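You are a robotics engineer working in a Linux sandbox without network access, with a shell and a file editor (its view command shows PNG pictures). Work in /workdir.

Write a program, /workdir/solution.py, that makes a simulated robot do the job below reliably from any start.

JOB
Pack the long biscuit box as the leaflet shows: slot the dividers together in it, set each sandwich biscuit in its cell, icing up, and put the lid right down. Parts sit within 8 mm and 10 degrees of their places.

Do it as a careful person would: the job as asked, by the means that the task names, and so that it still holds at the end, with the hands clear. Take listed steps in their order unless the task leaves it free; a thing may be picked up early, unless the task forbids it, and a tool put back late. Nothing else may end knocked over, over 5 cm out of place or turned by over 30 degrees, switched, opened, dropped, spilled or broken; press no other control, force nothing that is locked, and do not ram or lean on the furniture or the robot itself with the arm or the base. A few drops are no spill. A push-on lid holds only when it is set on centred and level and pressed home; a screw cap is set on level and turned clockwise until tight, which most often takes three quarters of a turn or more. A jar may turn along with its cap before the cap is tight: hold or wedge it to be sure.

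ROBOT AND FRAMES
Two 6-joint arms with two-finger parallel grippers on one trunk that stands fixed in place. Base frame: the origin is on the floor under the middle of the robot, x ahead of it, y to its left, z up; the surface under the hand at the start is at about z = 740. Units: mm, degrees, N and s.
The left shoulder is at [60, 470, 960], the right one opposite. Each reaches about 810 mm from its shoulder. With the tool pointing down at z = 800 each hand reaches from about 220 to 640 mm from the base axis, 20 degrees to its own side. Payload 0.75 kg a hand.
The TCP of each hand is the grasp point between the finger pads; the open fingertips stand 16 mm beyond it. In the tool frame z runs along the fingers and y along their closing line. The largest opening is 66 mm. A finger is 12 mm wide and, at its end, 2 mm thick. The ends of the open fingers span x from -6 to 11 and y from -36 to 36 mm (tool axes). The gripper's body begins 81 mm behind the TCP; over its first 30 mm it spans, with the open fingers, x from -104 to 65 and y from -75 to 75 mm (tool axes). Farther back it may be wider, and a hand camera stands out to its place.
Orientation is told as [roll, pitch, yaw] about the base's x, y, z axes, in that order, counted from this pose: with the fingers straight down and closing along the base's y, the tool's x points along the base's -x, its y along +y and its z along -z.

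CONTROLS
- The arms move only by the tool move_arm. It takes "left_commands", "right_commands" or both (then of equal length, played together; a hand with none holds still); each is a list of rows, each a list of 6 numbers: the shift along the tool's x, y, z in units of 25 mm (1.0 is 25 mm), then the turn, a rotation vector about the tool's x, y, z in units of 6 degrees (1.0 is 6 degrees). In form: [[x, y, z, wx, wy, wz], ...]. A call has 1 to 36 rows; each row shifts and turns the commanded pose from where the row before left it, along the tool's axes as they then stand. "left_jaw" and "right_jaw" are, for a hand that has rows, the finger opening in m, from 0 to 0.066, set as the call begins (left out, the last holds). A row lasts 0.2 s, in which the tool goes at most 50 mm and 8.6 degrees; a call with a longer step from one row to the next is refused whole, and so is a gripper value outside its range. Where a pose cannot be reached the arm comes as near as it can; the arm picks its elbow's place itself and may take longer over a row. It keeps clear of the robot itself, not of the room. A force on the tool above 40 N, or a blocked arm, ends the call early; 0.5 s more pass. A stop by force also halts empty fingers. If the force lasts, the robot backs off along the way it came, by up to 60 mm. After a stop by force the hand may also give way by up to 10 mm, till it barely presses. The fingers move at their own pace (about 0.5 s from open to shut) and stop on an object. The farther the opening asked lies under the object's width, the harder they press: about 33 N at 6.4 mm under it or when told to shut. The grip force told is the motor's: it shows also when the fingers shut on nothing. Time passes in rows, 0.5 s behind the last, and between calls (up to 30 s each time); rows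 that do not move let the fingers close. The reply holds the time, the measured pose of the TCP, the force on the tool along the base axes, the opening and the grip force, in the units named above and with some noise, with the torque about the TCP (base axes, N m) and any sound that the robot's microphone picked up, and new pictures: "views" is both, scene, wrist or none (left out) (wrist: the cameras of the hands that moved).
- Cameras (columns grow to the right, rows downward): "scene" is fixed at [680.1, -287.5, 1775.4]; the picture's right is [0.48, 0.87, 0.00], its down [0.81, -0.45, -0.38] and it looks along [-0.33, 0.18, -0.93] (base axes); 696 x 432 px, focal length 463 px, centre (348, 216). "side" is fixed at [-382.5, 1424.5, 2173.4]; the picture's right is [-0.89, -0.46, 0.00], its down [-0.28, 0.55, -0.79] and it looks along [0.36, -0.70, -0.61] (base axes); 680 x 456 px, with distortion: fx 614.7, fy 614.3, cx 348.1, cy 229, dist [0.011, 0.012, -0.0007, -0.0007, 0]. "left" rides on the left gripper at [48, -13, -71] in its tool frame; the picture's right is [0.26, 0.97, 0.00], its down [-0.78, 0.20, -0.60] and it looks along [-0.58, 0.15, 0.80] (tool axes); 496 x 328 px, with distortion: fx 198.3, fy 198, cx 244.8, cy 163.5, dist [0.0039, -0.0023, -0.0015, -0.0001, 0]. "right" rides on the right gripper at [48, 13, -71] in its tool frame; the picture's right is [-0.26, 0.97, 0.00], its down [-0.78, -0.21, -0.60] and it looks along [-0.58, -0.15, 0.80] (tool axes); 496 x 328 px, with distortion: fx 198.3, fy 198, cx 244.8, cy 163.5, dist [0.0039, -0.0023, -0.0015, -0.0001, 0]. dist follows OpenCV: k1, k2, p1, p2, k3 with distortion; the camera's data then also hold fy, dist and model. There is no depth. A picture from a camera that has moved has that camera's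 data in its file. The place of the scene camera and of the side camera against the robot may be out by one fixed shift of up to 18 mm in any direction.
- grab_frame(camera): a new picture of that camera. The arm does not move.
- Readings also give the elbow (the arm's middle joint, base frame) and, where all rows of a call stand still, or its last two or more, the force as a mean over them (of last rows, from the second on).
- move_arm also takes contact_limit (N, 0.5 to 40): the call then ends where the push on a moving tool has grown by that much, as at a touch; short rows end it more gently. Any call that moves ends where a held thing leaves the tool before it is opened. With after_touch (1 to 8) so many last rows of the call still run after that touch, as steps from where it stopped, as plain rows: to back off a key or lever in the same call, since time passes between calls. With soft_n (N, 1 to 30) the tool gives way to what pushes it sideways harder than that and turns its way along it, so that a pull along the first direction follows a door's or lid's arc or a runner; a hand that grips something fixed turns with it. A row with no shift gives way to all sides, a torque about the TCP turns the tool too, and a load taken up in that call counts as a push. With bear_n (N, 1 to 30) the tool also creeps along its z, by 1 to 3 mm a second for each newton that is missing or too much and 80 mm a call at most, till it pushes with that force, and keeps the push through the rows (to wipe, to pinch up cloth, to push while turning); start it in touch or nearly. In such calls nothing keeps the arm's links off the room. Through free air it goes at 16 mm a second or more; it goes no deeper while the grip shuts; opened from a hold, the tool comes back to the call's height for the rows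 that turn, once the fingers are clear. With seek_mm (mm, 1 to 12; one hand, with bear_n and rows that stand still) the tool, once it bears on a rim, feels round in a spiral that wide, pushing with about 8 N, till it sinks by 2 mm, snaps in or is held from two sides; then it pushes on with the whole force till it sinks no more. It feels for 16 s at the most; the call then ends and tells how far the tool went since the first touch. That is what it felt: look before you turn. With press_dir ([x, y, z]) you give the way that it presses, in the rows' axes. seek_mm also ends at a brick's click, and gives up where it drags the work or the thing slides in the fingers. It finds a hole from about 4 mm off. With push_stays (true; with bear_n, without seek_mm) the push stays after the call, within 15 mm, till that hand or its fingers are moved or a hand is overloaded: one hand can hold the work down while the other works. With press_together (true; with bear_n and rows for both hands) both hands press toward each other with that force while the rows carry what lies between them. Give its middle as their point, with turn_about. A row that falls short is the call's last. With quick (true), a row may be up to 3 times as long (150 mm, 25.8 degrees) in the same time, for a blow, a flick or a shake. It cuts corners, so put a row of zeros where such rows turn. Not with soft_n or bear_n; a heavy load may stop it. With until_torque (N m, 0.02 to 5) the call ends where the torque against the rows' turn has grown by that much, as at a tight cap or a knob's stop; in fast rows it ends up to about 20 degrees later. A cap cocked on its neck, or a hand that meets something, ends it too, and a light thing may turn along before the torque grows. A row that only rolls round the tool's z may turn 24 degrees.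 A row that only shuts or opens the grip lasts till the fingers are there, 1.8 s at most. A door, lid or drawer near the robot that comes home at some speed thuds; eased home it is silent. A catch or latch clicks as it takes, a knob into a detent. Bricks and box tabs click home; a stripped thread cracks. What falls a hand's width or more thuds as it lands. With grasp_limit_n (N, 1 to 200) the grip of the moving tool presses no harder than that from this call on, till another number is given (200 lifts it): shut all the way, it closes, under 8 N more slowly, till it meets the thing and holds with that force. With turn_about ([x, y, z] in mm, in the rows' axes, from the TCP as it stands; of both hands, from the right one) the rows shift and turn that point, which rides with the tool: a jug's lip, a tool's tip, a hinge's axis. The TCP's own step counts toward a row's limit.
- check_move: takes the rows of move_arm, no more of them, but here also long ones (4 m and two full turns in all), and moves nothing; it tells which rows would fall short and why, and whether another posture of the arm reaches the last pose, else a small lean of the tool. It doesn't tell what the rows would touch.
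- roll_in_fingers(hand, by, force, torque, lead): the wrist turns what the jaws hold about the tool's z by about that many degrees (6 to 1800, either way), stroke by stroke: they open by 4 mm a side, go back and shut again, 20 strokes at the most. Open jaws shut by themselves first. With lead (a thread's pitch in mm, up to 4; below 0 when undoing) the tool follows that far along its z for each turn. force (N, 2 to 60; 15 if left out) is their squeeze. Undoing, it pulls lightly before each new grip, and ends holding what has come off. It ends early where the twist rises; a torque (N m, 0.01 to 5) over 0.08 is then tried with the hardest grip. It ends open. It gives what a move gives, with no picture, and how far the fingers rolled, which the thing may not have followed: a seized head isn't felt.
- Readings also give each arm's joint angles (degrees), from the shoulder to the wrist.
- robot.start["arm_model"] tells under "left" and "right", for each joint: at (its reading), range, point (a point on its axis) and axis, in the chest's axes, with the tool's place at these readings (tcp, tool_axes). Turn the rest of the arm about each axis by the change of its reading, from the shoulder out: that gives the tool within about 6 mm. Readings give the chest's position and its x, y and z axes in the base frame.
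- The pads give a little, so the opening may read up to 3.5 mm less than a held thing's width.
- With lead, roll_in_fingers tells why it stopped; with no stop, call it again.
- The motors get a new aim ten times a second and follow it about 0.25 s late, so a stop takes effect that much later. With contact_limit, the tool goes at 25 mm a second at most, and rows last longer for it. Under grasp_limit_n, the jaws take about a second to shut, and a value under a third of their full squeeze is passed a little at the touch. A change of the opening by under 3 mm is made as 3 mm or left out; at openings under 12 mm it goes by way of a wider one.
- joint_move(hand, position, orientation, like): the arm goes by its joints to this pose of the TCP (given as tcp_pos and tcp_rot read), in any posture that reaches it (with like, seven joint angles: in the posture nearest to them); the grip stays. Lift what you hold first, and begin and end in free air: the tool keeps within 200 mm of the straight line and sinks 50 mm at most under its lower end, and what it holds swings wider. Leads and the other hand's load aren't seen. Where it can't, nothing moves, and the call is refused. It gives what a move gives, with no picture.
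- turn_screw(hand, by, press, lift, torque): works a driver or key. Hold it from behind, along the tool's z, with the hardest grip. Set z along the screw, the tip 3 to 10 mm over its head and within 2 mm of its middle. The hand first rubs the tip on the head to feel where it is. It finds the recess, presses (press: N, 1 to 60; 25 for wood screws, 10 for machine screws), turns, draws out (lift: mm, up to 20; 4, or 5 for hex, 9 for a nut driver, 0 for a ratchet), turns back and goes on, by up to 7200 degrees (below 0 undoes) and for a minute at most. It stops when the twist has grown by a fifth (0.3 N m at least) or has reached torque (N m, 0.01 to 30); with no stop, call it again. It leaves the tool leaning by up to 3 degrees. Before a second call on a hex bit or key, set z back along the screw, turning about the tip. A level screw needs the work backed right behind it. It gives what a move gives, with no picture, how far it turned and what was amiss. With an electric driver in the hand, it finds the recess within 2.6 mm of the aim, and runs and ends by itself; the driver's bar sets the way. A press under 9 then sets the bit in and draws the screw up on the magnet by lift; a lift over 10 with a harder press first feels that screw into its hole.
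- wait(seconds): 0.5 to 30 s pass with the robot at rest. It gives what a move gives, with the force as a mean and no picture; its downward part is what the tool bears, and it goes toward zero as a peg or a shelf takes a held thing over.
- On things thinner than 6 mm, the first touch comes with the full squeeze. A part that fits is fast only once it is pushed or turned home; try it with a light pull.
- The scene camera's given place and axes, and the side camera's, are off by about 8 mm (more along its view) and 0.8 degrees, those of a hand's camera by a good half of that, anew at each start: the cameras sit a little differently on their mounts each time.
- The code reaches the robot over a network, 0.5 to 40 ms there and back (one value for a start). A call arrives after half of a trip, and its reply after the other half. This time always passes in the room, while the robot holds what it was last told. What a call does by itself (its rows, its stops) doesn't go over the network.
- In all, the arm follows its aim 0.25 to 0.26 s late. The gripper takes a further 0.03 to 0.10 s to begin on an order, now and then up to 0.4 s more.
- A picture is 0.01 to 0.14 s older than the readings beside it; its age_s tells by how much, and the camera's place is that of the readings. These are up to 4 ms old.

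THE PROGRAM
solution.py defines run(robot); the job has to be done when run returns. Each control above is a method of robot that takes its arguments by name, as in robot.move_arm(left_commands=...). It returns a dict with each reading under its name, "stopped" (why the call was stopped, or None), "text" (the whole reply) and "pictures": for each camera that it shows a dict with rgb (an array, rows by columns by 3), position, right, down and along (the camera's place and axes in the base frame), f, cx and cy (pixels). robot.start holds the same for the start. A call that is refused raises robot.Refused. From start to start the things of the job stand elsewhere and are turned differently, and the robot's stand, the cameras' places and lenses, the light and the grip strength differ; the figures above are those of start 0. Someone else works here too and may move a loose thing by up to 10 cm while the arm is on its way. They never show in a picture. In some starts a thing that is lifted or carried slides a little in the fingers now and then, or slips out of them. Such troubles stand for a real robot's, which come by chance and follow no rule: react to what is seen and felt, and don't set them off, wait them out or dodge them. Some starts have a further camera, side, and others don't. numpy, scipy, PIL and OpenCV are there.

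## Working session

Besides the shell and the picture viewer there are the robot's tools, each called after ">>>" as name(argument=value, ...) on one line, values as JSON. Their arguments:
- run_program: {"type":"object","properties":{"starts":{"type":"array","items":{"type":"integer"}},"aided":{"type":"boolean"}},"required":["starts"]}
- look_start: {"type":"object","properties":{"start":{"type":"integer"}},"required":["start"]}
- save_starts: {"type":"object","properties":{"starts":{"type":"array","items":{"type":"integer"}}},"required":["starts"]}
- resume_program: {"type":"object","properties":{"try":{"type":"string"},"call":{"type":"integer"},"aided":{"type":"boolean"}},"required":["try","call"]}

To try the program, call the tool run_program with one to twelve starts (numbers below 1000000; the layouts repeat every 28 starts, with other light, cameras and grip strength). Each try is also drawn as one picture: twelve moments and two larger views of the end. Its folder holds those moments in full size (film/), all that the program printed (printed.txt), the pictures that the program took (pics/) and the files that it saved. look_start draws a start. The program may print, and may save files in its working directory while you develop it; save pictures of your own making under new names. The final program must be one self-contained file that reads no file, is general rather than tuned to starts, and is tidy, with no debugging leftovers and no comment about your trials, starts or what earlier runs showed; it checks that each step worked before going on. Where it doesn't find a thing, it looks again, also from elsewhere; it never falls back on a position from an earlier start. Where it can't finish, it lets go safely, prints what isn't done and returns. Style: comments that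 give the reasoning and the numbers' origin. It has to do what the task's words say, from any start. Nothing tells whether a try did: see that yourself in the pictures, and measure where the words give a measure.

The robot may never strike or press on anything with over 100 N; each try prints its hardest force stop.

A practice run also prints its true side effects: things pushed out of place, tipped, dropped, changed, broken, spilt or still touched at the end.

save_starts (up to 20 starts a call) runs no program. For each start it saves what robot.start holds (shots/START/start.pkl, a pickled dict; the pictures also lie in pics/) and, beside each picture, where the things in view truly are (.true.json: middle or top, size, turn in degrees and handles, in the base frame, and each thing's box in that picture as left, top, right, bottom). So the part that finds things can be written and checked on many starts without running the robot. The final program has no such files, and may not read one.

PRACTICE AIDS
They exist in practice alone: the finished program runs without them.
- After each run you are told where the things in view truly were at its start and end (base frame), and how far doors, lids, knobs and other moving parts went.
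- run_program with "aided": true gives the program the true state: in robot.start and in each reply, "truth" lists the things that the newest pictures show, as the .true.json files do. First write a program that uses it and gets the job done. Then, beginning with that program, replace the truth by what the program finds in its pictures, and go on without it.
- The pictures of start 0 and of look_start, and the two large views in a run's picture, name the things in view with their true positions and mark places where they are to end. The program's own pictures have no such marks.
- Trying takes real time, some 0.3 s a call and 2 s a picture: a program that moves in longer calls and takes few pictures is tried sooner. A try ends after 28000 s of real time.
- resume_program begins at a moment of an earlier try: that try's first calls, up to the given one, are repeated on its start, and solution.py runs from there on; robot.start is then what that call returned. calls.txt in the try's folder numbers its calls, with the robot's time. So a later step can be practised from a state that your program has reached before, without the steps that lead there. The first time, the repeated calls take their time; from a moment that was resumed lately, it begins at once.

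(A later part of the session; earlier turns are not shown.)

>>> run_program(starts=[271,272,273,274,275,276,277,278,279,280,281,282])

```text
start 271: the program ran to its end; ended at 1166 s after 692 calls; force stops 0; side effects: none; picture: runs/083_start271/film.png
truly, at the start (base frame, mm): long biscuit box middle [332.0, -125.0, 757.0], turned -90.0 degrees; long divider middle [260.0, -418.0, 759.0], turned 62.0 degrees; short divider middle [425.0, -389.0, 759.0], turned -13.0 degrees; short divider middle [414.0, -437.0, 759.0], turned -13.0 degrees; short divider middle [402.0, -486.0, 759.0], turned -13.0 degrees; short divider middle [391.0, -535.0, 759.0], turned -13.0 degrees; heart sandwich biscuit middle [348.0, 102.0, 754.0], turned -85.0 degrees; flower sandwich biscuit middle [270.0, 227.0, 754.0], turned -85.0 degrees; round sandwich biscuit middle [474.0, 179.0, 754.0], turned -85.0 degrees; heart sandwich biscuit middle [336.0, 233.0, 754.0], turned -85.0 degrees; flower sandwich biscuit middle [414.0, 108.0, 754.0], turned -85.0 degrees; flower sandwich biscuit middle [277.0, 161.0, 754.0], turned -85.0 degrees; heart sandwich biscuit middle [402.0, 239.0, 754.0], turned -85.0 degrees; round sandwich biscuit middle [480.0, 114.0, 754.0], turned -85.0 degrees; flower sandwich biscuit middle [342.0, 167.0, 754.0], turned -85.0 degrees; heart sandwich biscuit middle [283.0, 96.0, 754.0], turned -85.0 degrees
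truly, at the end (base frame, mm): long biscuit box middle [334.0, -116.0, 757.0], turned -90.0 degrees; long divider middle [335.0, -115.0, 757.0], turned -90.0 degrees; short divider middle [335.0, -193.0, 757.0], turned 0.0 degrees; short divider middle [335.0, -141.0, 757.0], turned 0.0 degrees; short divider middle [334.0, -89.0, 757.0], turned 0.0 degrees; short divider middle [335.0, -37.0, 757.0], turned -2.0 degrees; heart sandwich biscuit middle [306.0, -217.0, 754.0], turned -90.0 degrees; flower sandwich biscuit middle [308.0, -12.0, 754.0], turned -91.0 degrees; round sandwich biscuit middle [310.0, -118.0, 754.0], turned -90.0 degrees; heart sandwich biscuit middle [305.0, -63.0, 754.0], turned -91.0 degrees; flower sandwich biscuit middle [358.0, -65.0, 754.0], turned -91.0 degrees; flower sandwich biscuit middle [360.0, -217.0, 754.0], turned -90.0 degrees; heart sandwich biscuit middle [360.0, -168.0, 754.0], turned -89.0 degrees; round sandwich biscuit middle [362.0, -117.0, 754.0], turned -90.0 degrees; flower sandwich biscuit middle [307.0, -167.0, 754.0], turned -90.0 degrees; heart sandwich biscuit middle [358.0, -13.0, 754.0], turned -88.0 degrees
The box is packed and its lid is down.

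start 272: the program ran to its end; ended at 1069 s after 667 calls; force stops 0; side effects: none; picture: runs/083_start272/film.png
truly, at the start (base frame, mm): long biscuit box middle [390.0, -104.0, 757.0], turned -82.0 degrees; long divider middle [357.0, -459.0, 759.0], turned -70.0 degrees; short divider middle [453.0, -344.0, 759.0], turned 20.0 degrees; short divider middle [470.0, -391.0, 759.0], turned 20.0 degrees; short divider middle [487.0, -438.0, 759.0], turned 20.0 degrees; short divider middle [504.0, -485.0, 759.0], turned 20.0 degrees; heart sandwich biscuit middle [388.0, 106.0, 754.0], turned -93.0 degrees; flower sandwich biscuit middle [329.0, 241.0, 754.0], turned -93.0 degrees; round sandwich biscuit middle [523.0, 166.0, 754.0], turned -93.0 degrees; heart sandwich biscuit middle [395.0, 238.0, 754.0], turned -93.0 degrees; flower sandwich biscuit middle [454.0, 103.0, 754.0], turned -93.0 degrees; flower sandwich biscuit middle [326.0, 175.0, 754.0], turned -93.0 degrees; heart sandwich biscuit middle [461.0, 235.0, 754.0], turned -93.0 degrees; round sandwich biscuit middle [520.0, 100.0, 754.0], turned -93.0 degrees; flower sandwich biscuit middle [391.0, 172.0, 754.0], turned -93.0 degrees; heart sandwich biscuit middle [322.0, 109.0, 754.0], turned -93.0 degrees
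truly, at the end (base frame, mm): long biscuit box middle [391.0, -104.0, 757.0], turned -82.0 degrees; long divider middle [390.0, -103.0, 757.0], turned 98.0 degrees; short divider middle [402.0, -181.0, 757.0], turned 7.0 degrees; short divider middle [394.0, -129.0, 757.0], turned 8.0 degrees; short divider middle [386.0, -77.0, 757.0], turned 8.0 degrees; short divider middle [379.0, -26.0, 757.0], turned 10.0 degrees; heart sandwich biscuit middle [421.0, -152.0, 754.0], turned -79.0 degrees; flower sandwich biscuit middle [430.0, -202.0, 754.0], turned -82.0 degrees; round sandwich biscuit middle [417.0, -97.0, 754.0], turned -81.0 degrees; heart sandwich biscuit middle [357.0, -57.0, 754.0], turned -83.0 degrees; flower sandwich biscuit middle [408.0, -48.0, 754.0], turned -82.0 degrees; flower sandwich biscuit middle [350.0, -6.0, 754.0], turned -82.0 degrees; heart sandwich biscuit middle [379.0, -209.0, 754.0], turned -82.0 degrees; round sandwich biscuit middle [367.0, -108.0, 754.0], turned -79.0 degrees; flower sandwich biscuit middle [372.0, -157.0, 754.0], turned -81.0 degrees; heart sandwich biscuit middle [403.0, 2.0, 754.0], turned -79.0 degrees
The box is packed and its lid is down.

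start 273: the program ran to its end; ended at 973 s after 600 calls; force stops 0; side effects: none; picture: runs/083_start273/film.png
truly, at the start (base frame, mm): long biscuit box middle [440.0, -85.0, 757.0], turned -89.0 degrees; long divider middle [418.0, -381.0, 759.0], turned -91.0 degrees; short divider middle [550.0, -309.0, 759.0], turned -1.0 degrees; short divider middle [549.0, -359.0, 759.0], turned -1.0 degrees; short divider middle [548.0, -409.0, 759.0], turned -1.0 degrees; short divider middle [546.0, -459.0, 759.0], turned -1.0 degrees; heart sandwich biscuit middle [445.0, 165.0, 754.0], turned -81.0 degrees; flower sandwich biscuit middle [359.0, 285.0, 754.0], turned -81.0 degrees; round sandwich biscuit middle [565.0, 250.0, 754.0], turned -81.0 degrees; heart sandwich biscuit middle [425.0, 295.0, 754.0], turned -81.0 degrees; flower sandwich biscuit middle [510.0, 174.0, 754.0], turned -81.0 degrees; flower sandwich biscuit middle [369.0, 220.0, 754.0], turned -81.0 degrees; heart sandwich biscuit middle [490.0, 305.0, 754.0], turned -81.0 degrees; round sandwich biscuit middle [575.0, 184.0, 754.0], turned -81.0 degrees; flower sandwich biscuit middle [435.0, 230.0, 754.0], turned -81.0 degrees; heart sandwich biscuit middle [379.0, 155.0, 754.0], turned -81.0 degrees
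truly, at the end (base frame, mm): long biscuit box middle [442.0, -81.0, 757.0], turned -88.0 degrees; long divider middle [442.0, -80.0, 757.0], turned -87.0 degrees; short divider middle [445.0, -158.0, 757.0], turned 1.0 degrees; short divider middle [443.0, -106.0, 757.0], turned 2.0 degrees; short divider middle [441.0, -54.0, 757.0], turned 2.0 degrees; short divider middle [438.0, -2.0, 757.0], turned 3.0 degrees; heart sandwich biscuit middle [413.0, -28.0, 754.0], turned -88.0 degrees; flower sandwich biscuit middle [471.0, -183.0, 754.0], turned -87.0 degrees; round sandwich biscuit middle [467.0, -79.0, 754.0], turned -89.0 degrees; heart sandwich biscuit middle [469.0, -131.0, 754.0], turned -90.0 degrees; flower sandwich biscuit middle [464.0, -28.0, 754.0], turned -88.0 degrees; flower sandwich biscuit middle [417.0, -133.0, 754.0], turned -87.0 degrees; heart sandwich biscuit middle [461.0, 25.0, 754.0], turned -88.0 degrees; round sandwich biscuit middle [416.0, -79.0, 754.0], turned -88.0 degrees; flower sandwich biscuit middle [409.0, 21.0, 754.0], turned -88.0 degrees; heart sandwich biscuit middle [420.0, -183.0, 754.0], turned -88.0 degrees
The box is packed and its lid is down.

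start 274: the program ran to its end; ended at 1037 s after 622 calls; force stops 0; side effects: none; picture: runs/083_start274/film.png
truly, at the start (base frame, mm): long biscuit box middle [360.0, -50.0, 757.0], turned -92.0 degrees; long divider middle [368.0, -363.0, 759.0], turned -88.0 degrees; short divider middle [495.0, -283.0, 759.0], turned 2.0 degrees; short divider middle [497.0, -333.0, 759.0], turned 2.0 degrees; short divider middle [499.0, -383.0, 759.0], turned 2.0 degrees; short divider middle [501.0, -433.0, 759.0], turned 2.0 degrees; heart sandwich biscuit middle [398.0, 181.0, 754.0], turned -91.0 degrees; flower sandwich biscuit middle [335.0, 314.0, 754.0], turned -91.0 degrees; round sandwich biscuit middle [531.0, 244.0, 754.0], turned -91.0 degrees; heart sandwich biscuit middle [401.0, 313.0, 754.0], turned -91.0 degrees; flower sandwich biscuit middle [464.0, 179.0, 754.0], turned -91.0 degrees; flower sandwich biscuit middle [333.0, 248.0, 754.0], turned -91.0 degrees; heart sandwich biscuit middle [467.0, 311.0, 754.0], turned -91.0 degrees; round sandwich biscuit middle [530.0, 178.0, 754.0], turned -91.0 degrees; flower sandwich biscuit middle [399.0, 247.0, 754.0], turned -91.0 degrees; heart sandwich biscuit middle [332.0, 182.0, 754.0], turned -91.0 degrees
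truly, at the end (base frame, mm): long biscuit box middle [357.0, -77.0, 757.0], turned -90.0 degrees; long divider middle [357.0, -76.0, 757.0], turned -90.0 degrees; short divider middle [356.0, -153.0, 757.0], turned -1.0 degrees; short divider middle [357.0, -49.0, 757.0], turned -1.0 degrees; short divider middle [356.0, -101.0, 757.0], turned -3.0 degrees; short divider middle [357.0, 3.0, 757.0], turned 0.0 degrees; heart sandwich biscuit middle [331.0, -23.0, 754.0], turned -92.0 degrees; flower sandwich biscuit middle [382.0, -179.0, 754.0], turned -90.0 degrees; round sandwich biscuit middle [384.0, -71.0, 754.0], turned -90.0 degrees; heart sandwich biscuit middle [383.0, 31.0, 754.0], turned -91.0 degrees; flower sandwich biscuit middle [329.0, -124.0, 754.0], turned -90.0 degrees; flower sandwich biscuit middle [381.0, -22.0, 754.0], turned -91.0 degrees; heart sandwich biscuit middle [381.0, -128.0, 754.0], turned -91.0 degrees; round sandwich biscuit middle [331.0, -73.0, 754.0], turned -90.0 degrees; flower sandwich biscuit middle [331.0, 28.0, 754.0], turned -87.0 degrees; heart sandwich biscuit middle [328.0, -177.0, 754.0], turned -90.0 degrees
Trouble: the heart isn't where it was.
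The box is packed and its lid is down.

start 275: the program ran to its end; ended at 1119 s after 692 calls; force stops 0; side effects: none; picture: runs/083_start275/film.png
truly, at the start (base frame, mm): long biscuit box middle [426.0, -170.0, 757.0], turned -100.0 degrees; long divider middle [373.0, -557.0, 759.0], turned -97.0 degrees; short divider middle [528.0, -404.0, 759.0], turned 7.0 degrees; short divider middle [534.0, -453.0, 759.0], turned 7.0 degrees; short divider middle [540.0, -503.0, 759.0], turned 7.0 degrees; short divider middle [545.0, -553.0, 759.0], turned 7.0 degrees; heart sandwich biscuit middle [427.0, 63.0, 754.0], turned -94.0 degrees; flower sandwich biscuit middle [371.0, 200.0, 754.0], turned -94.0 degrees; round sandwich biscuit middle [564.0, 119.0, 754.0], turned -94.0 degrees; heart sandwich biscuit middle [437.0, 195.0, 754.0], turned -94.0 degrees; flower sandwich biscuit middle [493.0, 58.0, 754.0], turned -94.0 degrees; flower sandwich biscuit middle [366.0, 134.0, 754.0], turned -94.0 degrees; heart sandwich biscuit middle [503.0, 190.0, 754.0], turned -94.0 degrees; round sandwich biscuit middle [559.0, 54.0, 754.0], turned -94.0 degrees; flower sandwich biscuit middle [432.0, 129.0, 754.0], turned -94.0 degrees; heart sandwich biscuit middle [361.0, 68.0, 754.0], turned -94.0 degrees
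truly, at the end (base frame, mm): long biscuit box middle [432.0, -164.0, 757.0], turned -100.0 degrees; long divider middle [431.0, -163.0, 757.0], turned 80.0 degrees; short divider middle [417.0, -240.0, 757.0], turned -11.0 degrees; short divider middle [426.0, -189.0, 757.0], turned -11.0 degrees; short divider middle [436.0, -138.0, 757.0], turned -11.0 degrees; short divider middle [445.0, -86.0, 757.0], turned -11.0 degrees; heart sandwich biscuit middle [446.0, -221.0, 754.0], turned -101.0 degrees; flower sandwich biscuit middle [437.0, -270.0, 754.0], turned -100.0 degrees; round sandwich biscuit middle [457.0, -167.0, 754.0], turned -101.0 degrees; heart sandwich biscuit middle [387.0, -261.0, 754.0], turned -100.0 degrees; flower sandwich biscuit middle [425.0, -59.0, 754.0], turned -102.0 degrees; flower sandwich biscuit middle [466.0, -116.0, 754.0], turned -99.0 degrees; heart sandwich biscuit middle [413.0, -107.0, 754.0], turned -102.0 degrees; round sandwich biscuit middle [407.0, -158.0, 754.0], turned -101.0 degrees; flower sandwich biscuit middle [396.0, -209.0, 754.0], turned -100.0 degrees; heart sandwich biscuit middle [476.0, -65.0, 754.0], turned -99.0 degrees
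Trouble: the heart has been moved.
Trouble: the flower has been moved.
Trouble: the heart has been moved.
Trouble: the flower has been moved.
Trouble: the round biscuit has been moved.
The box is packed and its lid is down.

start 276: the program ran to its end; ended at 1093 s after 667 calls; force stops 0; side effects: none; picture: runs/083_start276/film.png
truly, at the start (base frame, mm): long biscuit box middle [428.0, -60.0, 757.0], turned -79.0 degrees; long divider middle [377.0, -368.0, 759.0], turned -96.0 degrees; short divider middle [515.0, -308.0, 759.0], turned -6.0 degrees; short divider middle [509.0, -357.0, 759.0], turned -6.0 degrees; short divider middle [504.0, -407.0, 759.0], turned -6.0 degrees; short divider middle [498.0, -457.0, 759.0], turned -6.0 degrees; heart sandwich biscuit middle [468.0, 159.0, 754.0], turned -89.0 degrees; flower sandwich biscuit middle [400.0, 290.0, 754.0], turned -89.0 degrees; round sandwich biscuit middle [599.0, 227.0, 754.0], turned -89.0 degrees; heart sandwich biscuit middle [466.0, 291.0, 754.0], turned -89.0 degrees; flower sandwich biscuit middle [534.0, 160.0, 754.0], turned -89.0 degrees; flower sandwich biscuit middle [401.0, 224.0, 754.0], turned -89.0 degrees; heart sandwich biscuit middle [532.0, 292.0, 754.0], turned -89.0 degrees; round sandwich biscuit middle [600.0, 161.0, 754.0], turned -89.0 degrees; flower sandwich biscuit middle [467.0, 225.0, 754.0], turned -89.0 degrees; heart sandwich biscuit middle [402.0, 158.0, 754.0], turned -89.0 degrees
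truly, at the end (base frame, mm): long biscuit box middle [433.0, -54.0, 757.0], turned -79.0 degrees; long divider middle [432.0, -54.0, 757.0], turned -79.0 degrees; short divider middle [447.0, -130.0, 757.0], turned 11.0 degrees; short divider middle [417.0, 22.0, 757.0], turned 11.0 degrees; short divider middle [437.0, -80.0, 757.0], turned 11.0 degrees; short divider middle [427.0, -28.0, 757.0], turned 14.0 degrees; heart sandwich biscuit middle [397.0, -9.0, 754.0], turned -80.0 degrees; flower sandwich biscuit middle [448.0, 0.0, 754.0], turned -79.0 degrees; round sandwich biscuit middle [459.0, -48.0, 754.0], turned -79.0 degrees; heart sandwich biscuit middle [466.0, -102.0, 754.0], turned -80.0 degrees; flower sandwich biscuit middle [417.0, -112.0, 754.0], turned -78.0 degrees; flower sandwich biscuit middle [387.0, 42.0, 754.0], turned -79.0 degrees; heart sandwich biscuit middle [436.0, 51.0, 754.0], turned -80.0 degrees; round sandwich biscuit middle [408.0, -62.0, 754.0], turned -79.0 degrees; flower sandwich biscuit middle [476.0, -151.0, 754.0], turned -80.0 degrees; heart sandwich biscuit middle [426.0, -161.0, 754.0], turned -79.0 degrees
Trouble: the heart isn't where it was.
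The box is packed and its lid is down.

start 277: the program ran to its end; ended at 945 s after 577 calls; force stops 0; side effects: none; picture: runs/083_start277/film.png
truly, at the start (base frame, mm): long biscuit box middle [357.0, -115.0, 757.0], turned -94.0 degrees; long divider middle [366.0, -447.0, 759.0], turned 105.0 degrees; short divider middle [504.0, -373.0, 759.0], turned 2.0 degrees; short divider middle [506.0, -423.0, 759.0], turned 2.0 degrees; short divider middle [508.0, -473.0, 759.0], turned 2.0 degrees; short divider middle [510.0, -523.0, 759.0], turned 2.0 degrees; heart sandwich biscuit middle [399.0, 127.0, 754.0], turned -93.0 degrees; flower sandwich biscuit middle [340.0, 262.0, 754.0], turned -93.0 degrees; round sandwich biscuit middle [534.0, 187.0, 754.0], turned -93.0 degrees; heart sandwich biscuit middle [406.0, 259.0, 754.0], turned -93.0 degrees; flower sandwich biscuit middle [465.0, 124.0, 754.0], turned -93.0 degrees; flower sandwich biscuit middle [336.0, 197.0, 754.0], turned -93.0 degrees; heart sandwich biscuit middle [472.0, 256.0, 754.0], turned -93.0 degrees; round sandwich biscuit middle [531.0, 121.0, 754.0], turned -93.0 degrees; flower sandwich biscuit middle [402.0, 193.0, 754.0], turned -93.0 degrees; heart sandwich biscuit middle [333.0, 131.0, 754.0], turned -93.0 degrees
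truly, at the end (base frame, mm): long biscuit box middle [360.0, -104.0, 757.0], turned -94.0 degrees; long divider middle [360.0, -103.0, 757.0], turned -94.0 degrees; short divider middle [355.0, -182.0, 757.0], turned -6.0 degrees; short divider middle [358.0, -130.0, 757.0], turned -4.0 degrees; short divider middle [365.0, -26.0, 757.0], turned -3.0 degrees; short divider middle [362.0, -78.0, 757.0], turned -4.0 degrees; heart sandwich biscuit middle [336.0, -51.0, 754.0], turned -95.0 degrees; flower sandwich biscuit middle [377.0, -208.0, 754.0], turned -94.0 degrees; round sandwich biscuit middle [387.0, -107.0, 754.0], turned -92.0 degrees; heart sandwich biscuit middle [392.0, -4.0, 754.0], turned -94.0 degrees; flower sandwich biscuit middle [387.0, -55.0, 754.0], turned -91.0 degrees; flower sandwich biscuit middle [340.0, -1.0, 754.0], turned -94.0 degrees; heart sandwich biscuit middle [382.0, -157.0, 754.0], turned -95.0 degrees; round sandwich biscuit middle [335.0, -103.0, 754.0], turned -92.0 degrees; flower sandwich biscuit middle [329.0, -155.0, 754.0], turned -93.0 degrees; heart sandwich biscuit middle [326.0, -204.0, 754.0], turned -93.0 degrees
Trouble: the right arm can't reach [342. 128. 775.].
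The box is packed and its lid is down.

start 278: the program ran to its end; ended at 1148 s after 701 calls; force stops 0; side effects: none; picture: runs/083_start278/film.png
truly, at the start (base frame, mm): long biscuit box middle [411.0, -118.0, 757.0], turned -109.0 degrees; long divider middle [400.0, -470.0, 759.0], turned 89.0 degrees; short divider middle [548.0, -374.0, 759.0], turned -4.0 degrees; short divider middle [544.0, -424.0, 759.0], turned -4.0 degrees; short divider middle [541.0, -474.0, 759.0], turned -4.0 degrees; short divider middle [537.0, -524.0, 759.0], turned -4.0 degrees; heart sandwich biscuit middle [475.0, 120.0, 754.0], turned -73.0 degrees; flower sandwich biscuit middle [374.0, 227.0, 754.0], turned -73.0 degrees; round sandwich biscuit middle [583.0, 221.0, 754.0], turned -73.0 degrees; heart sandwich biscuit middle [437.0, 246.0, 754.0], turned -73.0 degrees; flower sandwich biscuit middle [539.0, 139.0, 754.0], turned -73.0 degrees; flower sandwich biscuit middle [393.0, 164.0, 754.0], turned -73.0 degrees; heart sandwich biscuit middle [501.0, 265.0, 754.0], turned -73.0 degrees; round sandwich biscuit middle [602.0, 158.0, 754.0], turned -73.0 degrees; flower sandwich biscuit middle [456.0, 183.0, 754.0], turned -73.0 degrees; heart sandwich biscuit middle [412.0, 101.0, 754.0], turned -73.0 degrees
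truly, at the end (base frame, mm): long biscuit box middle [406.0, -138.0, 757.0], turned -107.0 degrees; long divider middle [407.0, -137.0, 757.0], turned 73.0 degrees; short divider middle [384.0, -211.0, 757.0], turned -17.0 degrees; short divider middle [400.0, -162.0, 757.0], turned -18.0 degrees; short divider middle [415.0, -112.0, 757.0], turned -18.0 degrees; short divider middle [430.0, -62.0, 757.0], turned -22.0 degrees; heart sandwich biscuit middle [396.0, -77.0, 754.0], turned -107.0 degrees; flower sandwich biscuit middle [400.0, -239.0, 754.0], turned -107.0 degrees; round sandwich biscuit middle [382.0, -127.0, 754.0], turned -108.0 degrees; heart sandwich biscuit middle [351.0, -228.0, 754.0], turned -107.0 degrees; flower sandwich biscuit middle [446.0, -96.0, 754.0], turned -107.0 degrees; flower sandwich biscuit middle [365.0, -178.0, 754.0], turned -107.0 degrees; heart sandwich biscuit middle [417.0, -193.0, 754.0], turned -107.0 degrees; round sandwich biscuit middle [433.0, -144.0, 754.0], turned -107.0 degrees; flower sandwich biscuit middle [411.0, -30.0, 754.0], turned -107.0 degrees; heart sandwich biscuit middle [461.0, -46.0, 754.0], turned -108.0 degrees
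Trouble: the heart has caught on a wall.
Trouble: the flower isn't where it was.
The box is packed and its lid is down.

start 279: the program ran to its end; ended at 1174 s after 705 calls; force stops 0; side effects: none; picture: runs/083_start279/film.png
truly, at the start (base frame, mm): long biscuit box middle [361.0, -107.0, 757.0], turned -93.0 degrees; long divider middle [342.0, -412.0, 759.0], turned -89.0 degrees; short divider middle [471.0, -334.0, 759.0], turned 1.0 degrees; short divider middle [472.0, -384.0, 759.0], turned 1.0 degrees; short divider middle [473.0, -434.0, 759.0], turned 1.0 degrees; short divider middle [474.0, -484.0, 759.0], turned 1.0 degrees; heart sandwich biscuit middle [385.0, 103.0, 754.0], turned -87.0 degrees; flower sandwich biscuit middle [311.0, 231.0, 754.0], turned -87.0 degrees; round sandwich biscuit middle [513.0, 176.0, 754.0], turned -87.0 degrees; heart sandwich biscuit middle [377.0, 235.0, 754.0], turned -87.0 degrees; flower sandwich biscuit middle [451.0, 106.0, 754.0], turned -87.0 degrees; flower sandwich biscuit middle [315.0, 165.0, 754.0], turned -87.0 degrees; heart sandwich biscuit middle [443.0, 238.0, 754.0], turned -87.0 degrees; round sandwich biscuit middle [516.0, 110.0, 754.0], turned -87.0 degrees; flower sandwich biscuit middle [381.0, 169.0, 754.0], turned -87.0 degrees; heart sandwich biscuit middle [319.0, 99.0, 754.0], turned -87.0 degrees
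truly, at the end (base frame, mm): long biscuit box middle [364.0, -99.0, 757.0], turned -93.0 degrees; long divider middle [365.0, -99.0, 757.0], turned -93.0 degrees; short divider middle [360.0, -177.0, 757.0], turned -4.0 degrees; short divider middle [363.0, -125.0, 757.0], turned -3.0 degrees; short divider middle [366.0, -73.0, 757.0], turned -3.0 degrees; short divider middle [369.0, -21.0, 757.0], turned -3.0 degrees; heart sandwich biscuit middle [387.0, -153.0, 754.0], turned -92.0 degrees; flower sandwich biscuit middle [385.0, -202.0, 754.0], turned -92.0 degrees; round sandwich biscuit middle [339.0, -100.0, 754.0], turned -93.0 degrees; heart sandwich biscuit middle [377.0, 235.0, 754.0], turned -87.0 degrees; flower sandwich biscuit middle [393.0, -50.0, 754.0], turned -94.0 degrees; flower sandwich biscuit middle [343.0, 8.0, 754.0], turned -91.0 degrees; heart sandwich biscuit middle [340.0, -44.0, 754.0], turned -94.0 degrees; round sandwich biscuit middle [391.0, -102.0, 754.0], turned -93.0 degrees; flower sandwich biscuit middle [269.0, -36.0, 750.0], turned -30.0 degrees; heart sandwich biscuit middle [395.0, 4.0, 754.0], turned -93.0 degrees
Trouble: the heart isn't where it was.
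Trouble: the heart isn't where it was.
Trouble: the heart isn't where it was.
Trouble: the heart has been moved.
Trouble: the box isn't where it was.
Trouble: the heart isn't where it was.
Trouble: the heart has been moved.
Trouble: the flower isn't where it was.
Trouble: the box isn't where it was.
Trouble: the flower isn't where it was.
Trouble: the flower isn't where it was.
Trouble: the flower isn't where it was.
Trouble: the flower isn't where it was.
Trouble: the flower isn't where it was.
Trouble: the flower isn't where it was.
Not done. Still to be packed: flower, heart, lid.

start 280: the program ran to its end; ended at 526 s after 320 calls; force stops 0; side effects: none; picture: runs/083_start280/film.png
truly, at the start (base frame, mm): long biscuit box middle [369.0, -132.0, 757.0], turned -98.0 degrees; long divider middle [331.0, -439.0, 759.0], turned -90.0 degrees; short divider middle [460.0, -364.0, 759.0], turned 0.0 degrees; short divider middle [461.0, -414.0, 759.0], turned 0.0 degrees; short divider middle [461.0, -464.0, 759.0], turned 0.0 degrees; short divider middle [461.0, -514.0, 759.0], turned 0.0 degrees; heart sandwich biscuit middle [370.0, 106.0, 754.0], turned -93.0 degrees; flower sandwich biscuit middle [311.0, 242.0, 754.0], turned -93.0 degrees; round sandwich biscuit middle [505.0, 165.0, 754.0], turned -93.0 degrees; heart sandwich biscuit middle [377.0, 238.0, 754.0], turned -93.0 degrees; flower sandwich biscuit middle [436.0, 103.0, 754.0], turned -93.0 degrees; flower sandwich biscuit middle [308.0, 176.0, 754.0], turned -93.0 degrees; heart sandwich biscuit middle [443.0, 234.0, 754.0], turned -93.0 degrees; round sandwich biscuit middle [502.0, 99.0, 754.0], turned -93.0 degrees; flower sandwich biscuit middle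 [374.0, 172.0, 754.0], turned -93.0 degrees; heart sandwich biscuit middle [304.0, 110.0, 754.0], turned -93.0 degrees
truly, at the end (base frame, mm): long biscuit box middle [379.0, -128.0, 757.0], turned -95.0 degrees; long divider middle [380.0, -128.0, 757.0], turned -95.0 degrees; short divider middle [372.0, -206.0, 757.0], turned -5.0 degrees; short divider middle [377.0, -154.0, 757.0], turned -17.0 degrees; short divider middle [382.0, -102.0, 757.0], turned -5.0 degrees; short divider middle [386.0, -51.0, 757.0], turned -6.0 degrees; heart sandwich biscuit middle [370.0, 106.0, 754.0], turned -93.0 degrees; flower sandwich biscuit middle [311.0, 242.0, 754.0], turned -93.0 degrees; round sandwich biscuit middle [410.0, -143.0, 754.0], turned -82.0 degrees; heart sandwich biscuit middle [377.0, 238.0, 754.0], turned -93.0 degrees; flower sandwich biscuit middle [407.0, -78.0, 754.0], turned -95.0 degrees; flower sandwich biscuit middle [308.0, 176.0, 754.0], turned -93.0 degrees; heart sandwich biscuit middle [443.0, 234.0, 754.0], turned -93.0 degrees; round sandwich biscuit middle [502.0, 99.0, 754.0], turned -93.0 degrees; flower sandwich biscuit middle [374.0, 172.0, 754.0], turned -93.0 degrees; heart sandwich biscuit middle [413.0, -28.0, 754.0], turned -94.0 degrees
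Trouble: the round biscuit doesn't sit right.
Trouble: the fingers don't get down to the round biscuit.
Trouble: the fingers don't get down to the round biscuit.
Trouble: the fingers don't get down to the round biscuit.
Trouble: the fingers don't get down to the round biscuit.
Trouble: the fingers don't get down to the round biscuit.
Not done. Still to be packed: round biscuit, heart, flower, flower, heart, round biscuit, flower, heart, lid.

start 281: the program ran to its end; ended at 1102 s after 649 calls; force stops 0; side effects: none; picture: runs/083_start281/film.png
truly, at the start (base frame, mm): long biscuit box middle [410.0, -16.0, 757.0], turned -71.0 degrees; long divider middle [389.0, -333.0, 759.0], turned -101.0 degrees; short divider middle [531.0, -284.0, 759.0], turned -11.0 degrees; short divider middle [521.0, -333.0, 759.0], turned -11.0 degrees; short divider middle [512.0, -382.0, 759.0], turned -11.0 degrees; short divider middle [502.0, -432.0, 759.0], turned -11.0 degrees; heart sandwich biscuit middle [460.0, 229.0, 754.0], turned -90.0 degrees; flower sandwich biscuit middle [395.0, 361.0, 754.0], turned -90.0 degrees; round sandwich biscuit middle [593.0, 294.0, 754.0], turned -90.0 degrees; heart sandwich biscuit middle [461.0, 361.0, 754.0], turned -90.0 degrees; flower sandwich biscuit middle [526.0, 228.0, 754.0], turned -90.0 degrees; flower sandwich biscuit middle [395.0, 295.0, 754.0], turned -90.0 degrees; heart sandwich biscuit middle [527.0, 360.0, 754.0], turned -90.0 degrees; round sandwich biscuit middle [592.0, 228.0, 754.0], turned -90.0 degrees; flower sandwich biscuit middle [461.0, 295.0, 754.0], turned -90.0 degrees; heart sandwich biscuit middle [394.0, 229.0, 754.0], turned -90.0 degrees
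truly, at the end (base frame, mm): long biscuit box middle [414.0, -8.0, 757.0], turned -70.0 degrees; long divider middle [415.0, -8.0, 757.0], turned -70.0 degrees; short divider middle [441.0, -81.0, 757.0], turned 19.0 degrees; short divider middle [388.0, 65.0, 757.0], turned 22.0 degrees; short divider middle [423.0, -32.0, 757.0], turned 20.0 degrees; short divider middle [406.0, 17.0, 757.0], turned 20.0 degrees; heart sandwich biscuit middle [372.0, 31.0, 754.0], turned -71.0 degrees; flower sandwich biscuit middle [420.0, 51.0, 754.0], turned -70.0 degrees; round sandwich biscuit middle [439.0, 3.0, 754.0], turned -70.0 degrees; heart sandwich biscuit middle [455.0, -46.0, 754.0], turned -68.0 degrees; flower sandwich biscuit middle [407.0, -69.0, 754.0], turned -73.0 degrees; flower sandwich biscuit middle [355.0, 81.0, 754.0], turned -70.0 degrees; heart sandwich biscuit middle [402.0, 100.0, 754.0], turned -69.0 degrees; round sandwich biscuit middle [390.0, -17.0, 754.0], turned -69.0 degrees; flower sandwich biscuit middle [471.0, -96.0, 754.0], turned -70.0 degrees; heart sandwich biscuit middle [421.0, -114.0, 754.0], turned -71.0 degrees
Trouble: the lid has been moved.
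The box is packed and its lid is down.

start 282: the program ran to its end; ended at 959 s after 591 calls; force stops 0; side effects: none; picture: runs/083_start282/film.png
truly, at the start (base frame, mm): long biscuit box middle [365.0, -78.0, 757.0], turned -106.0 degrees; long divider middle [337.0, -412.0, 759.0], turned -78.0 degrees; short divider middle [449.0, -313.0, 759.0], turned 12.0 degrees; short divider middle [459.0, -362.0, 759.0], turned 12.0 degrees; short divider middle [469.0, -411.0, 759.0], turned 12.0 degrees; short divider middle [479.0, -460.0, 759.0], turned 12.0 degrees; heart sandwich biscuit middle [383.0, 164.0, 754.0], turned -91.0 degrees; flower sandwich biscuit middle [321.0, 297.0, 754.0], turned -91.0 degrees; round sandwich biscuit middle [517.0, 226.0, 754.0], turned -91.0 degrees; heart sandwich biscuit middle [387.0, 296.0, 754.0], turned -91.0 degrees; flower sandwich biscuit middle [449.0, 162.0, 754.0], turned -91.0 degrees; flower sandwich biscuit middle [319.0, 231.0, 754.0], turned -91.0 degrees; heart sandwich biscuit middle [453.0, 294.0, 754.0], turned -91.0 degrees; round sandwich biscuit middle [515.0, 160.0, 754.0], turned -91.0 degrees; flower sandwich biscuit middle [385.0, 230.0, 754.0], turned -91.0 degrees; heart sandwich biscuit middle [317.0, 165.0, 754.0], turned -91.0 degrees
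truly, at the end (base frame, mm): long biscuit box middle [366.0, -81.0, 757.0], turned -106.0 degrees; long divider middle [366.0, -80.0, 757.0], turned -106.0 degrees; short divider middle [346.0, -155.0, 757.0], turned -16.0 degrees; short divider middle [360.0, -105.0, 757.0], turned -16.0 degrees; short divider middle [373.0, -55.0, 757.0], turned -15.0 degrees; short divider middle [387.0, -5.0, 757.0], turned -16.0 degrees; heart sandwich biscuit middle [354.0, -21.0, 754.0], turned -106.0 degrees; flower sandwich biscuit middle [362.0, -186.0, 754.0], turned -106.0 degrees; round sandwich biscuit middle [392.0, -85.0, 754.0], turned -106.0 degrees; heart sandwich biscuit middle [376.0, -137.0, 754.0], turned -108.0 degrees; flower sandwich biscuit middle [327.0, -121.0, 754.0], turned -107.0 degrees; flower sandwich biscuit middle [370.0, 27.0, 754.0], turned -106.0 degrees; heart sandwich biscuit middle [419.0, 14.0, 754.0], turned -107.0 degrees; round sandwich biscuit middle [340.0, -71.0, 754.0], turned -107.0 degrees; flower sandwich biscuit middle [405.0, -35.0, 754.0], turned -106.0 degrees; heart sandwich biscuit middle [313.0, -170.0, 754.0], turned -106.0 degrees
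The box is packed and its lid is down.
```

```bash
cd /workdir && md5sum solution.py && ls runs/083_start279/pics | wc -l && ls runs/083_start280/pics | tail -30 | tr '\n' ' ' && cat tools/mont.py tools/sum.sh tools/build.sh
```

```text
e4b7a686e6c9289ed4093bc90d8e10ea  solution.py
246
273_left.json 273_left.png 301_left.json 301_left.png 303_left.json 303_left.png 310_left.json 310_left.png 315_left.json 315_left.png 317_left.json 317_left.png 319_left.json 319_left.png 321_left.json 321_left.png 326_right.json 326_right.png 328_right.json 328_right.png 335_right.json 335_right.png 337_right.json 337_right.png 344_right.json 344_right.png 351_right.json 351_right.png 357_right.json 357_right.png import sys,cv2,numpy as np
# mont.py out cols scale rot files...
out,cols,sc,rot=sys.argv[1],int(sys.argv[2]),float(sys.argv[3]),int(sys.argv[4])
ims=[]
for f in sys.argv[5:]:
    im=cv2.imread(f)
    if rot: im=im[::-1,::-1].copy()
    im=cv2.resize(im,None,fx=sc,fy=sc,interpolation=cv2.INTER_CUBIC)
    cv2.putText(im,f.split('/')[-1][:-4],(4,14),0,0.45,(0,255,255),1); ims.append(im)
H=max(i.shape[0] for i in ims);W=max(i.shape[1] for i in ims)
ims=[cv2.copyMakeBorder(i,0,H-i.shape[0],0,W-i.shape[1],0) for i in ims]
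while len(ims)%cols: ims.append(ims[0]*0)
cv2.imwrite(out,np.vstack([np.hstack(ims[i:i+cols]) for i in range(0,len(ims),cols)]))
#!/bin/bash
# sum.sh run... : condensed log
for r in "$@"; do echo "== $r"; grep 'IN BOX\|MEASURED\|TROUBLE\|SOUND\|STOPPED\|^shut\|Error' /workdir/runs/$r/log.txt | cut -c1-110 | sed 's/ divider//; s/ biscuit//; s/   IN BOX/IN/; s/   MEASURED/=>/; s/^shut \([a-z]\)[a-z]* \([0-9.]* [0-9.]*\).*/shut \1 \2/; s/ yaw//; s/ tilt//'; done
#!/bin/bash
# build.sh [extra files...] : concatenates the library and the given files into solution.py
cd /workdir; cat "$@" > solution.py; python3 -m py_compile solution.py && wc -l solution.py
```

View /workdir/runs/083_start279/film.png

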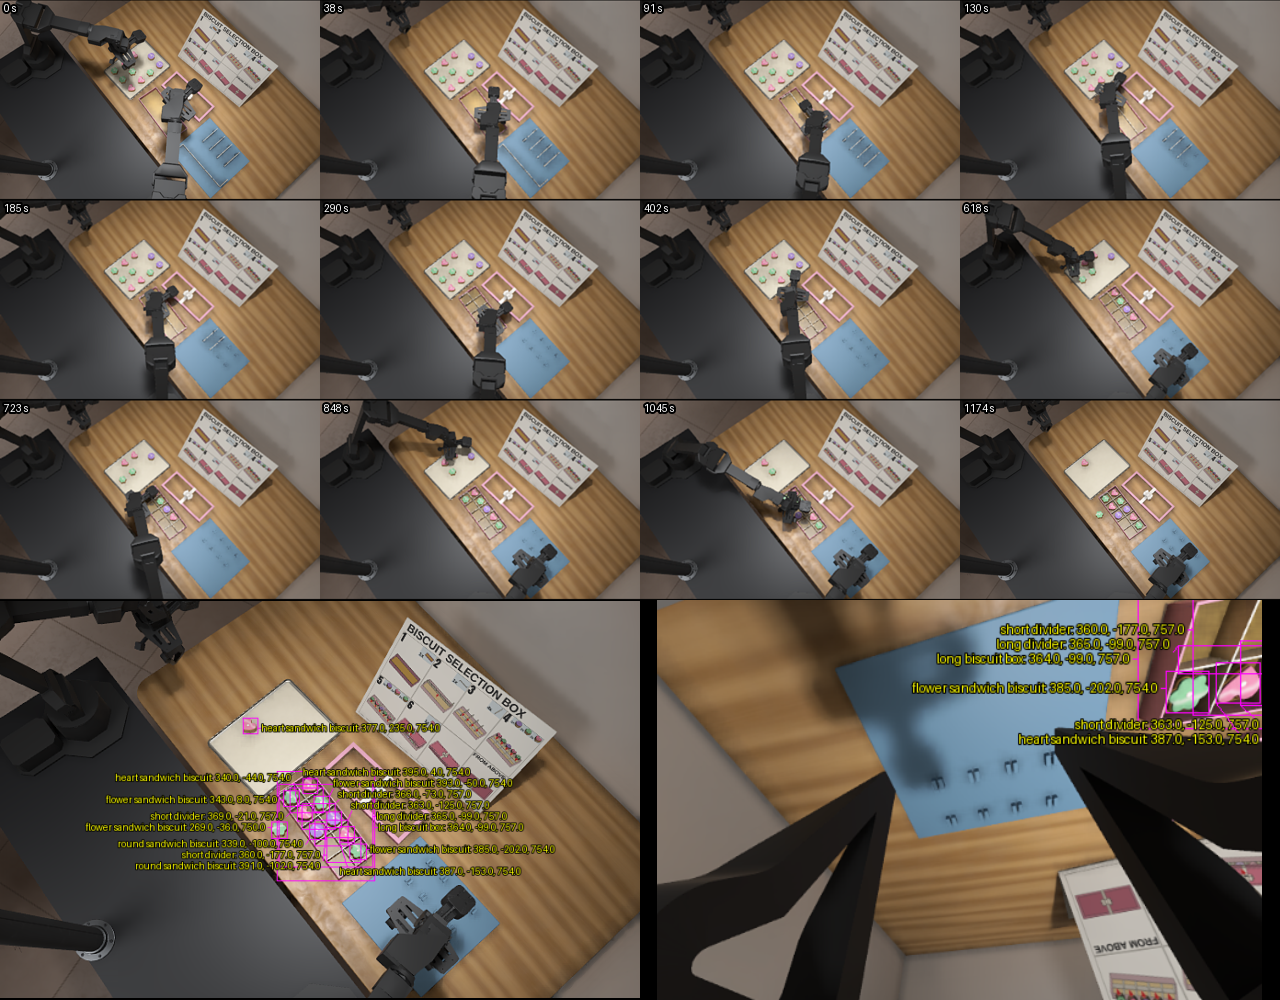

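```bash
cd /workdir && ls runs/083_start279/pics/*.png | sed 's/.*\///; s/.png//' | tr '\n' ' '; python3 tools/mont.py v/a.png 4 0.65 1 $(ls runs/083_start279/pics/*.png | tail -16); python3 tools/mont.py v/b.png 4 0.65 1 $(ls runs/083_start280/pics/*.png | tail -16)
```

```text
000_left 000_right 000_scene 000_side 005_right 007_right 011_right 013_right 016_right 018_right 021_right 023_right 026_right 030_left 032_left 035_left 037_left 041_right 045_right 057_right 060_right 062_right 066_right 069_right 076_right 079_right 082_right 094_right 100_right 109_right 113_right 124_right 130_right 141_right 144_right 155_right 160_right 170_right 172_right 175_right 178_right 189_right 194_right 204_right 207_left 209_left 211_left 214_left 218_right 221_left 226_right 229_left 234_right 237_left 242_right 244_right 247_right 264_right 269_right 275_right 279_left 292_left 294_left 296_left 300_left 305_left 308_left 328_left 333_left 339_left 343_right 346_left 351_right 353_right 356_right 382_right 384_right 387_right 392_right 395_right 398_left 401_left 448_left 456_right 458_right 461_right 499_right 502_right 507_right 511_left 547_left 549_left 551_left 555_left 560_left 563_left 607_left 609_left 612_left 617_left 619_left 623_right 625_right 637_right 640_left 643_left 693_left 697_left 703_left 705_left 708_left 720_left 728_right 730_right 735_left 738_right 742_left 745_right 749_left 752_right 756_left 760_right 764_left 
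```

View /workdir/v/a.png

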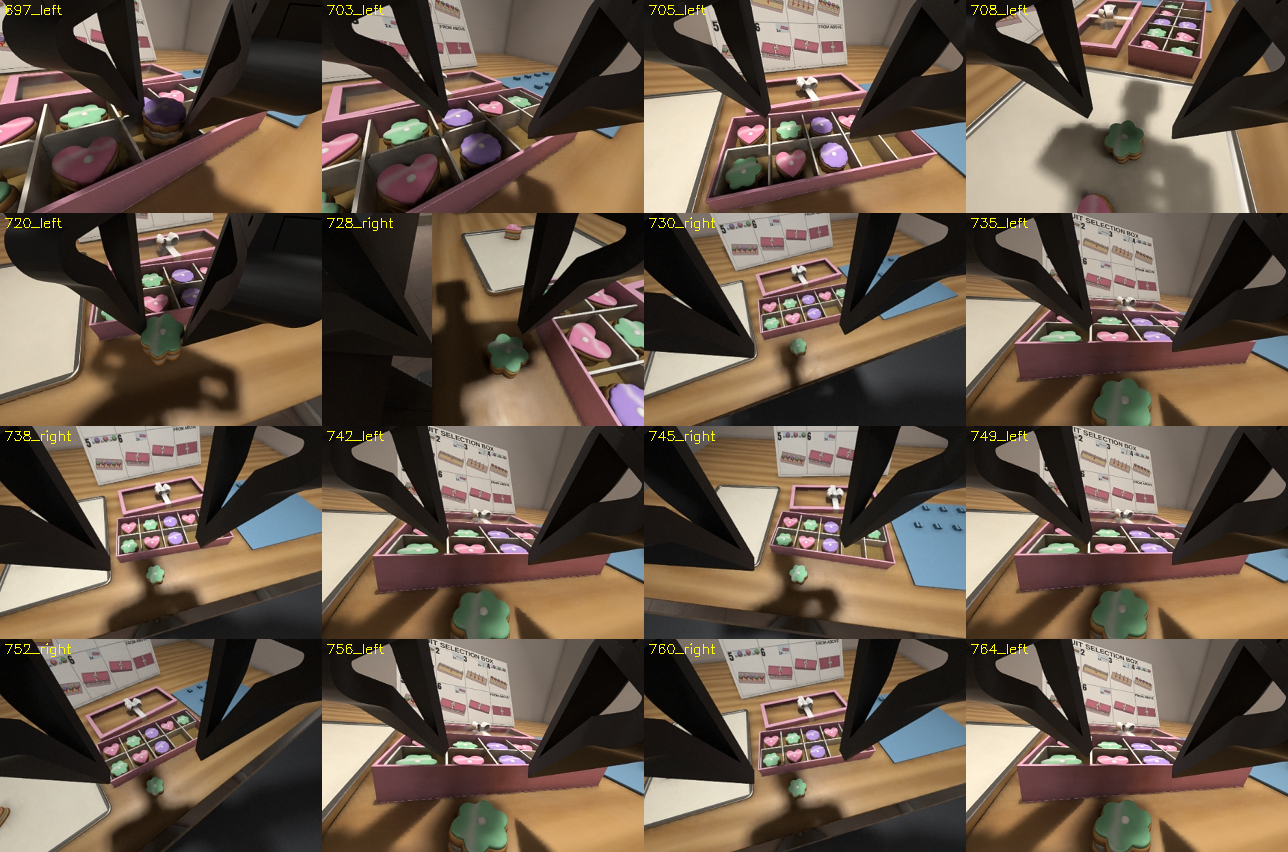

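View /workdir/v/b.png

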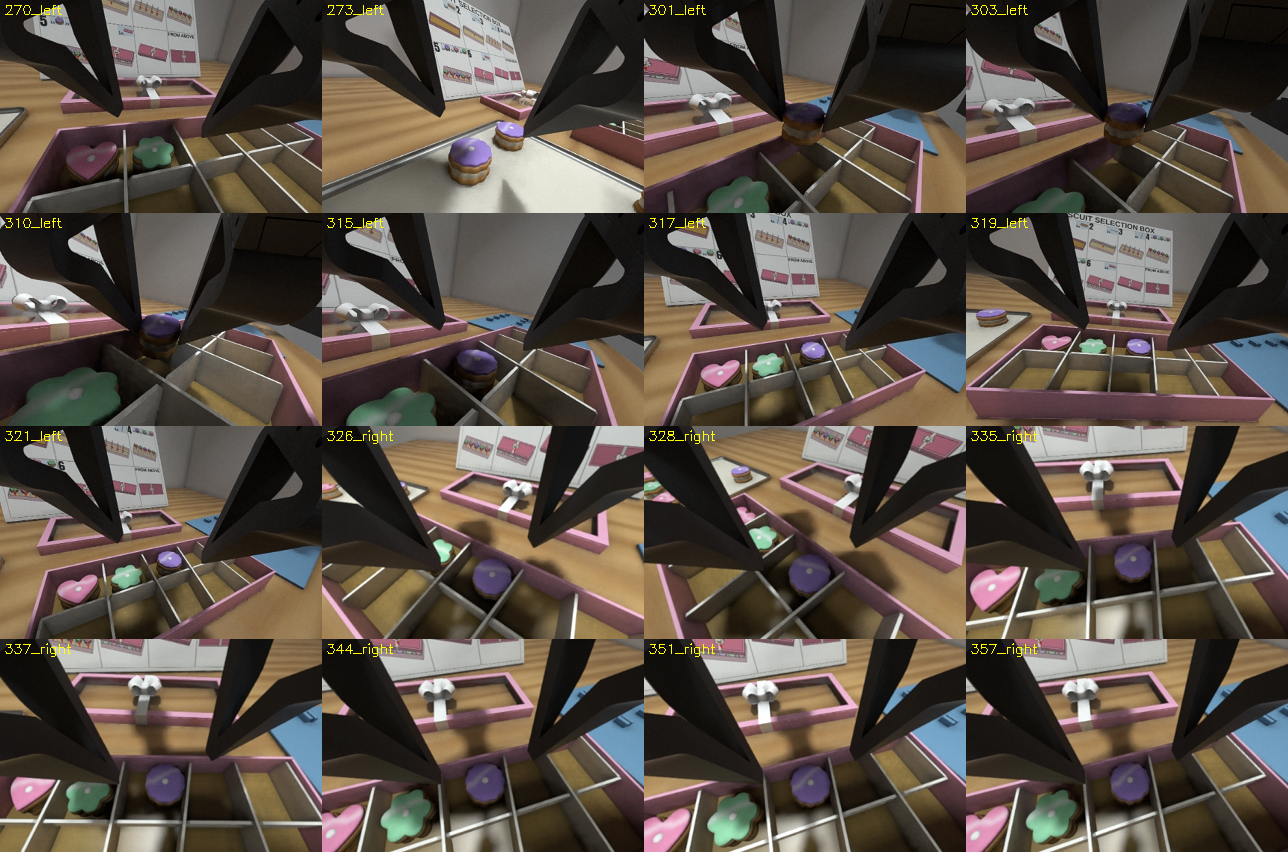

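```bash
cd /workdir && tools/build.sh src/*.py tools/debug.py
```

```text
1751 solution.py
```

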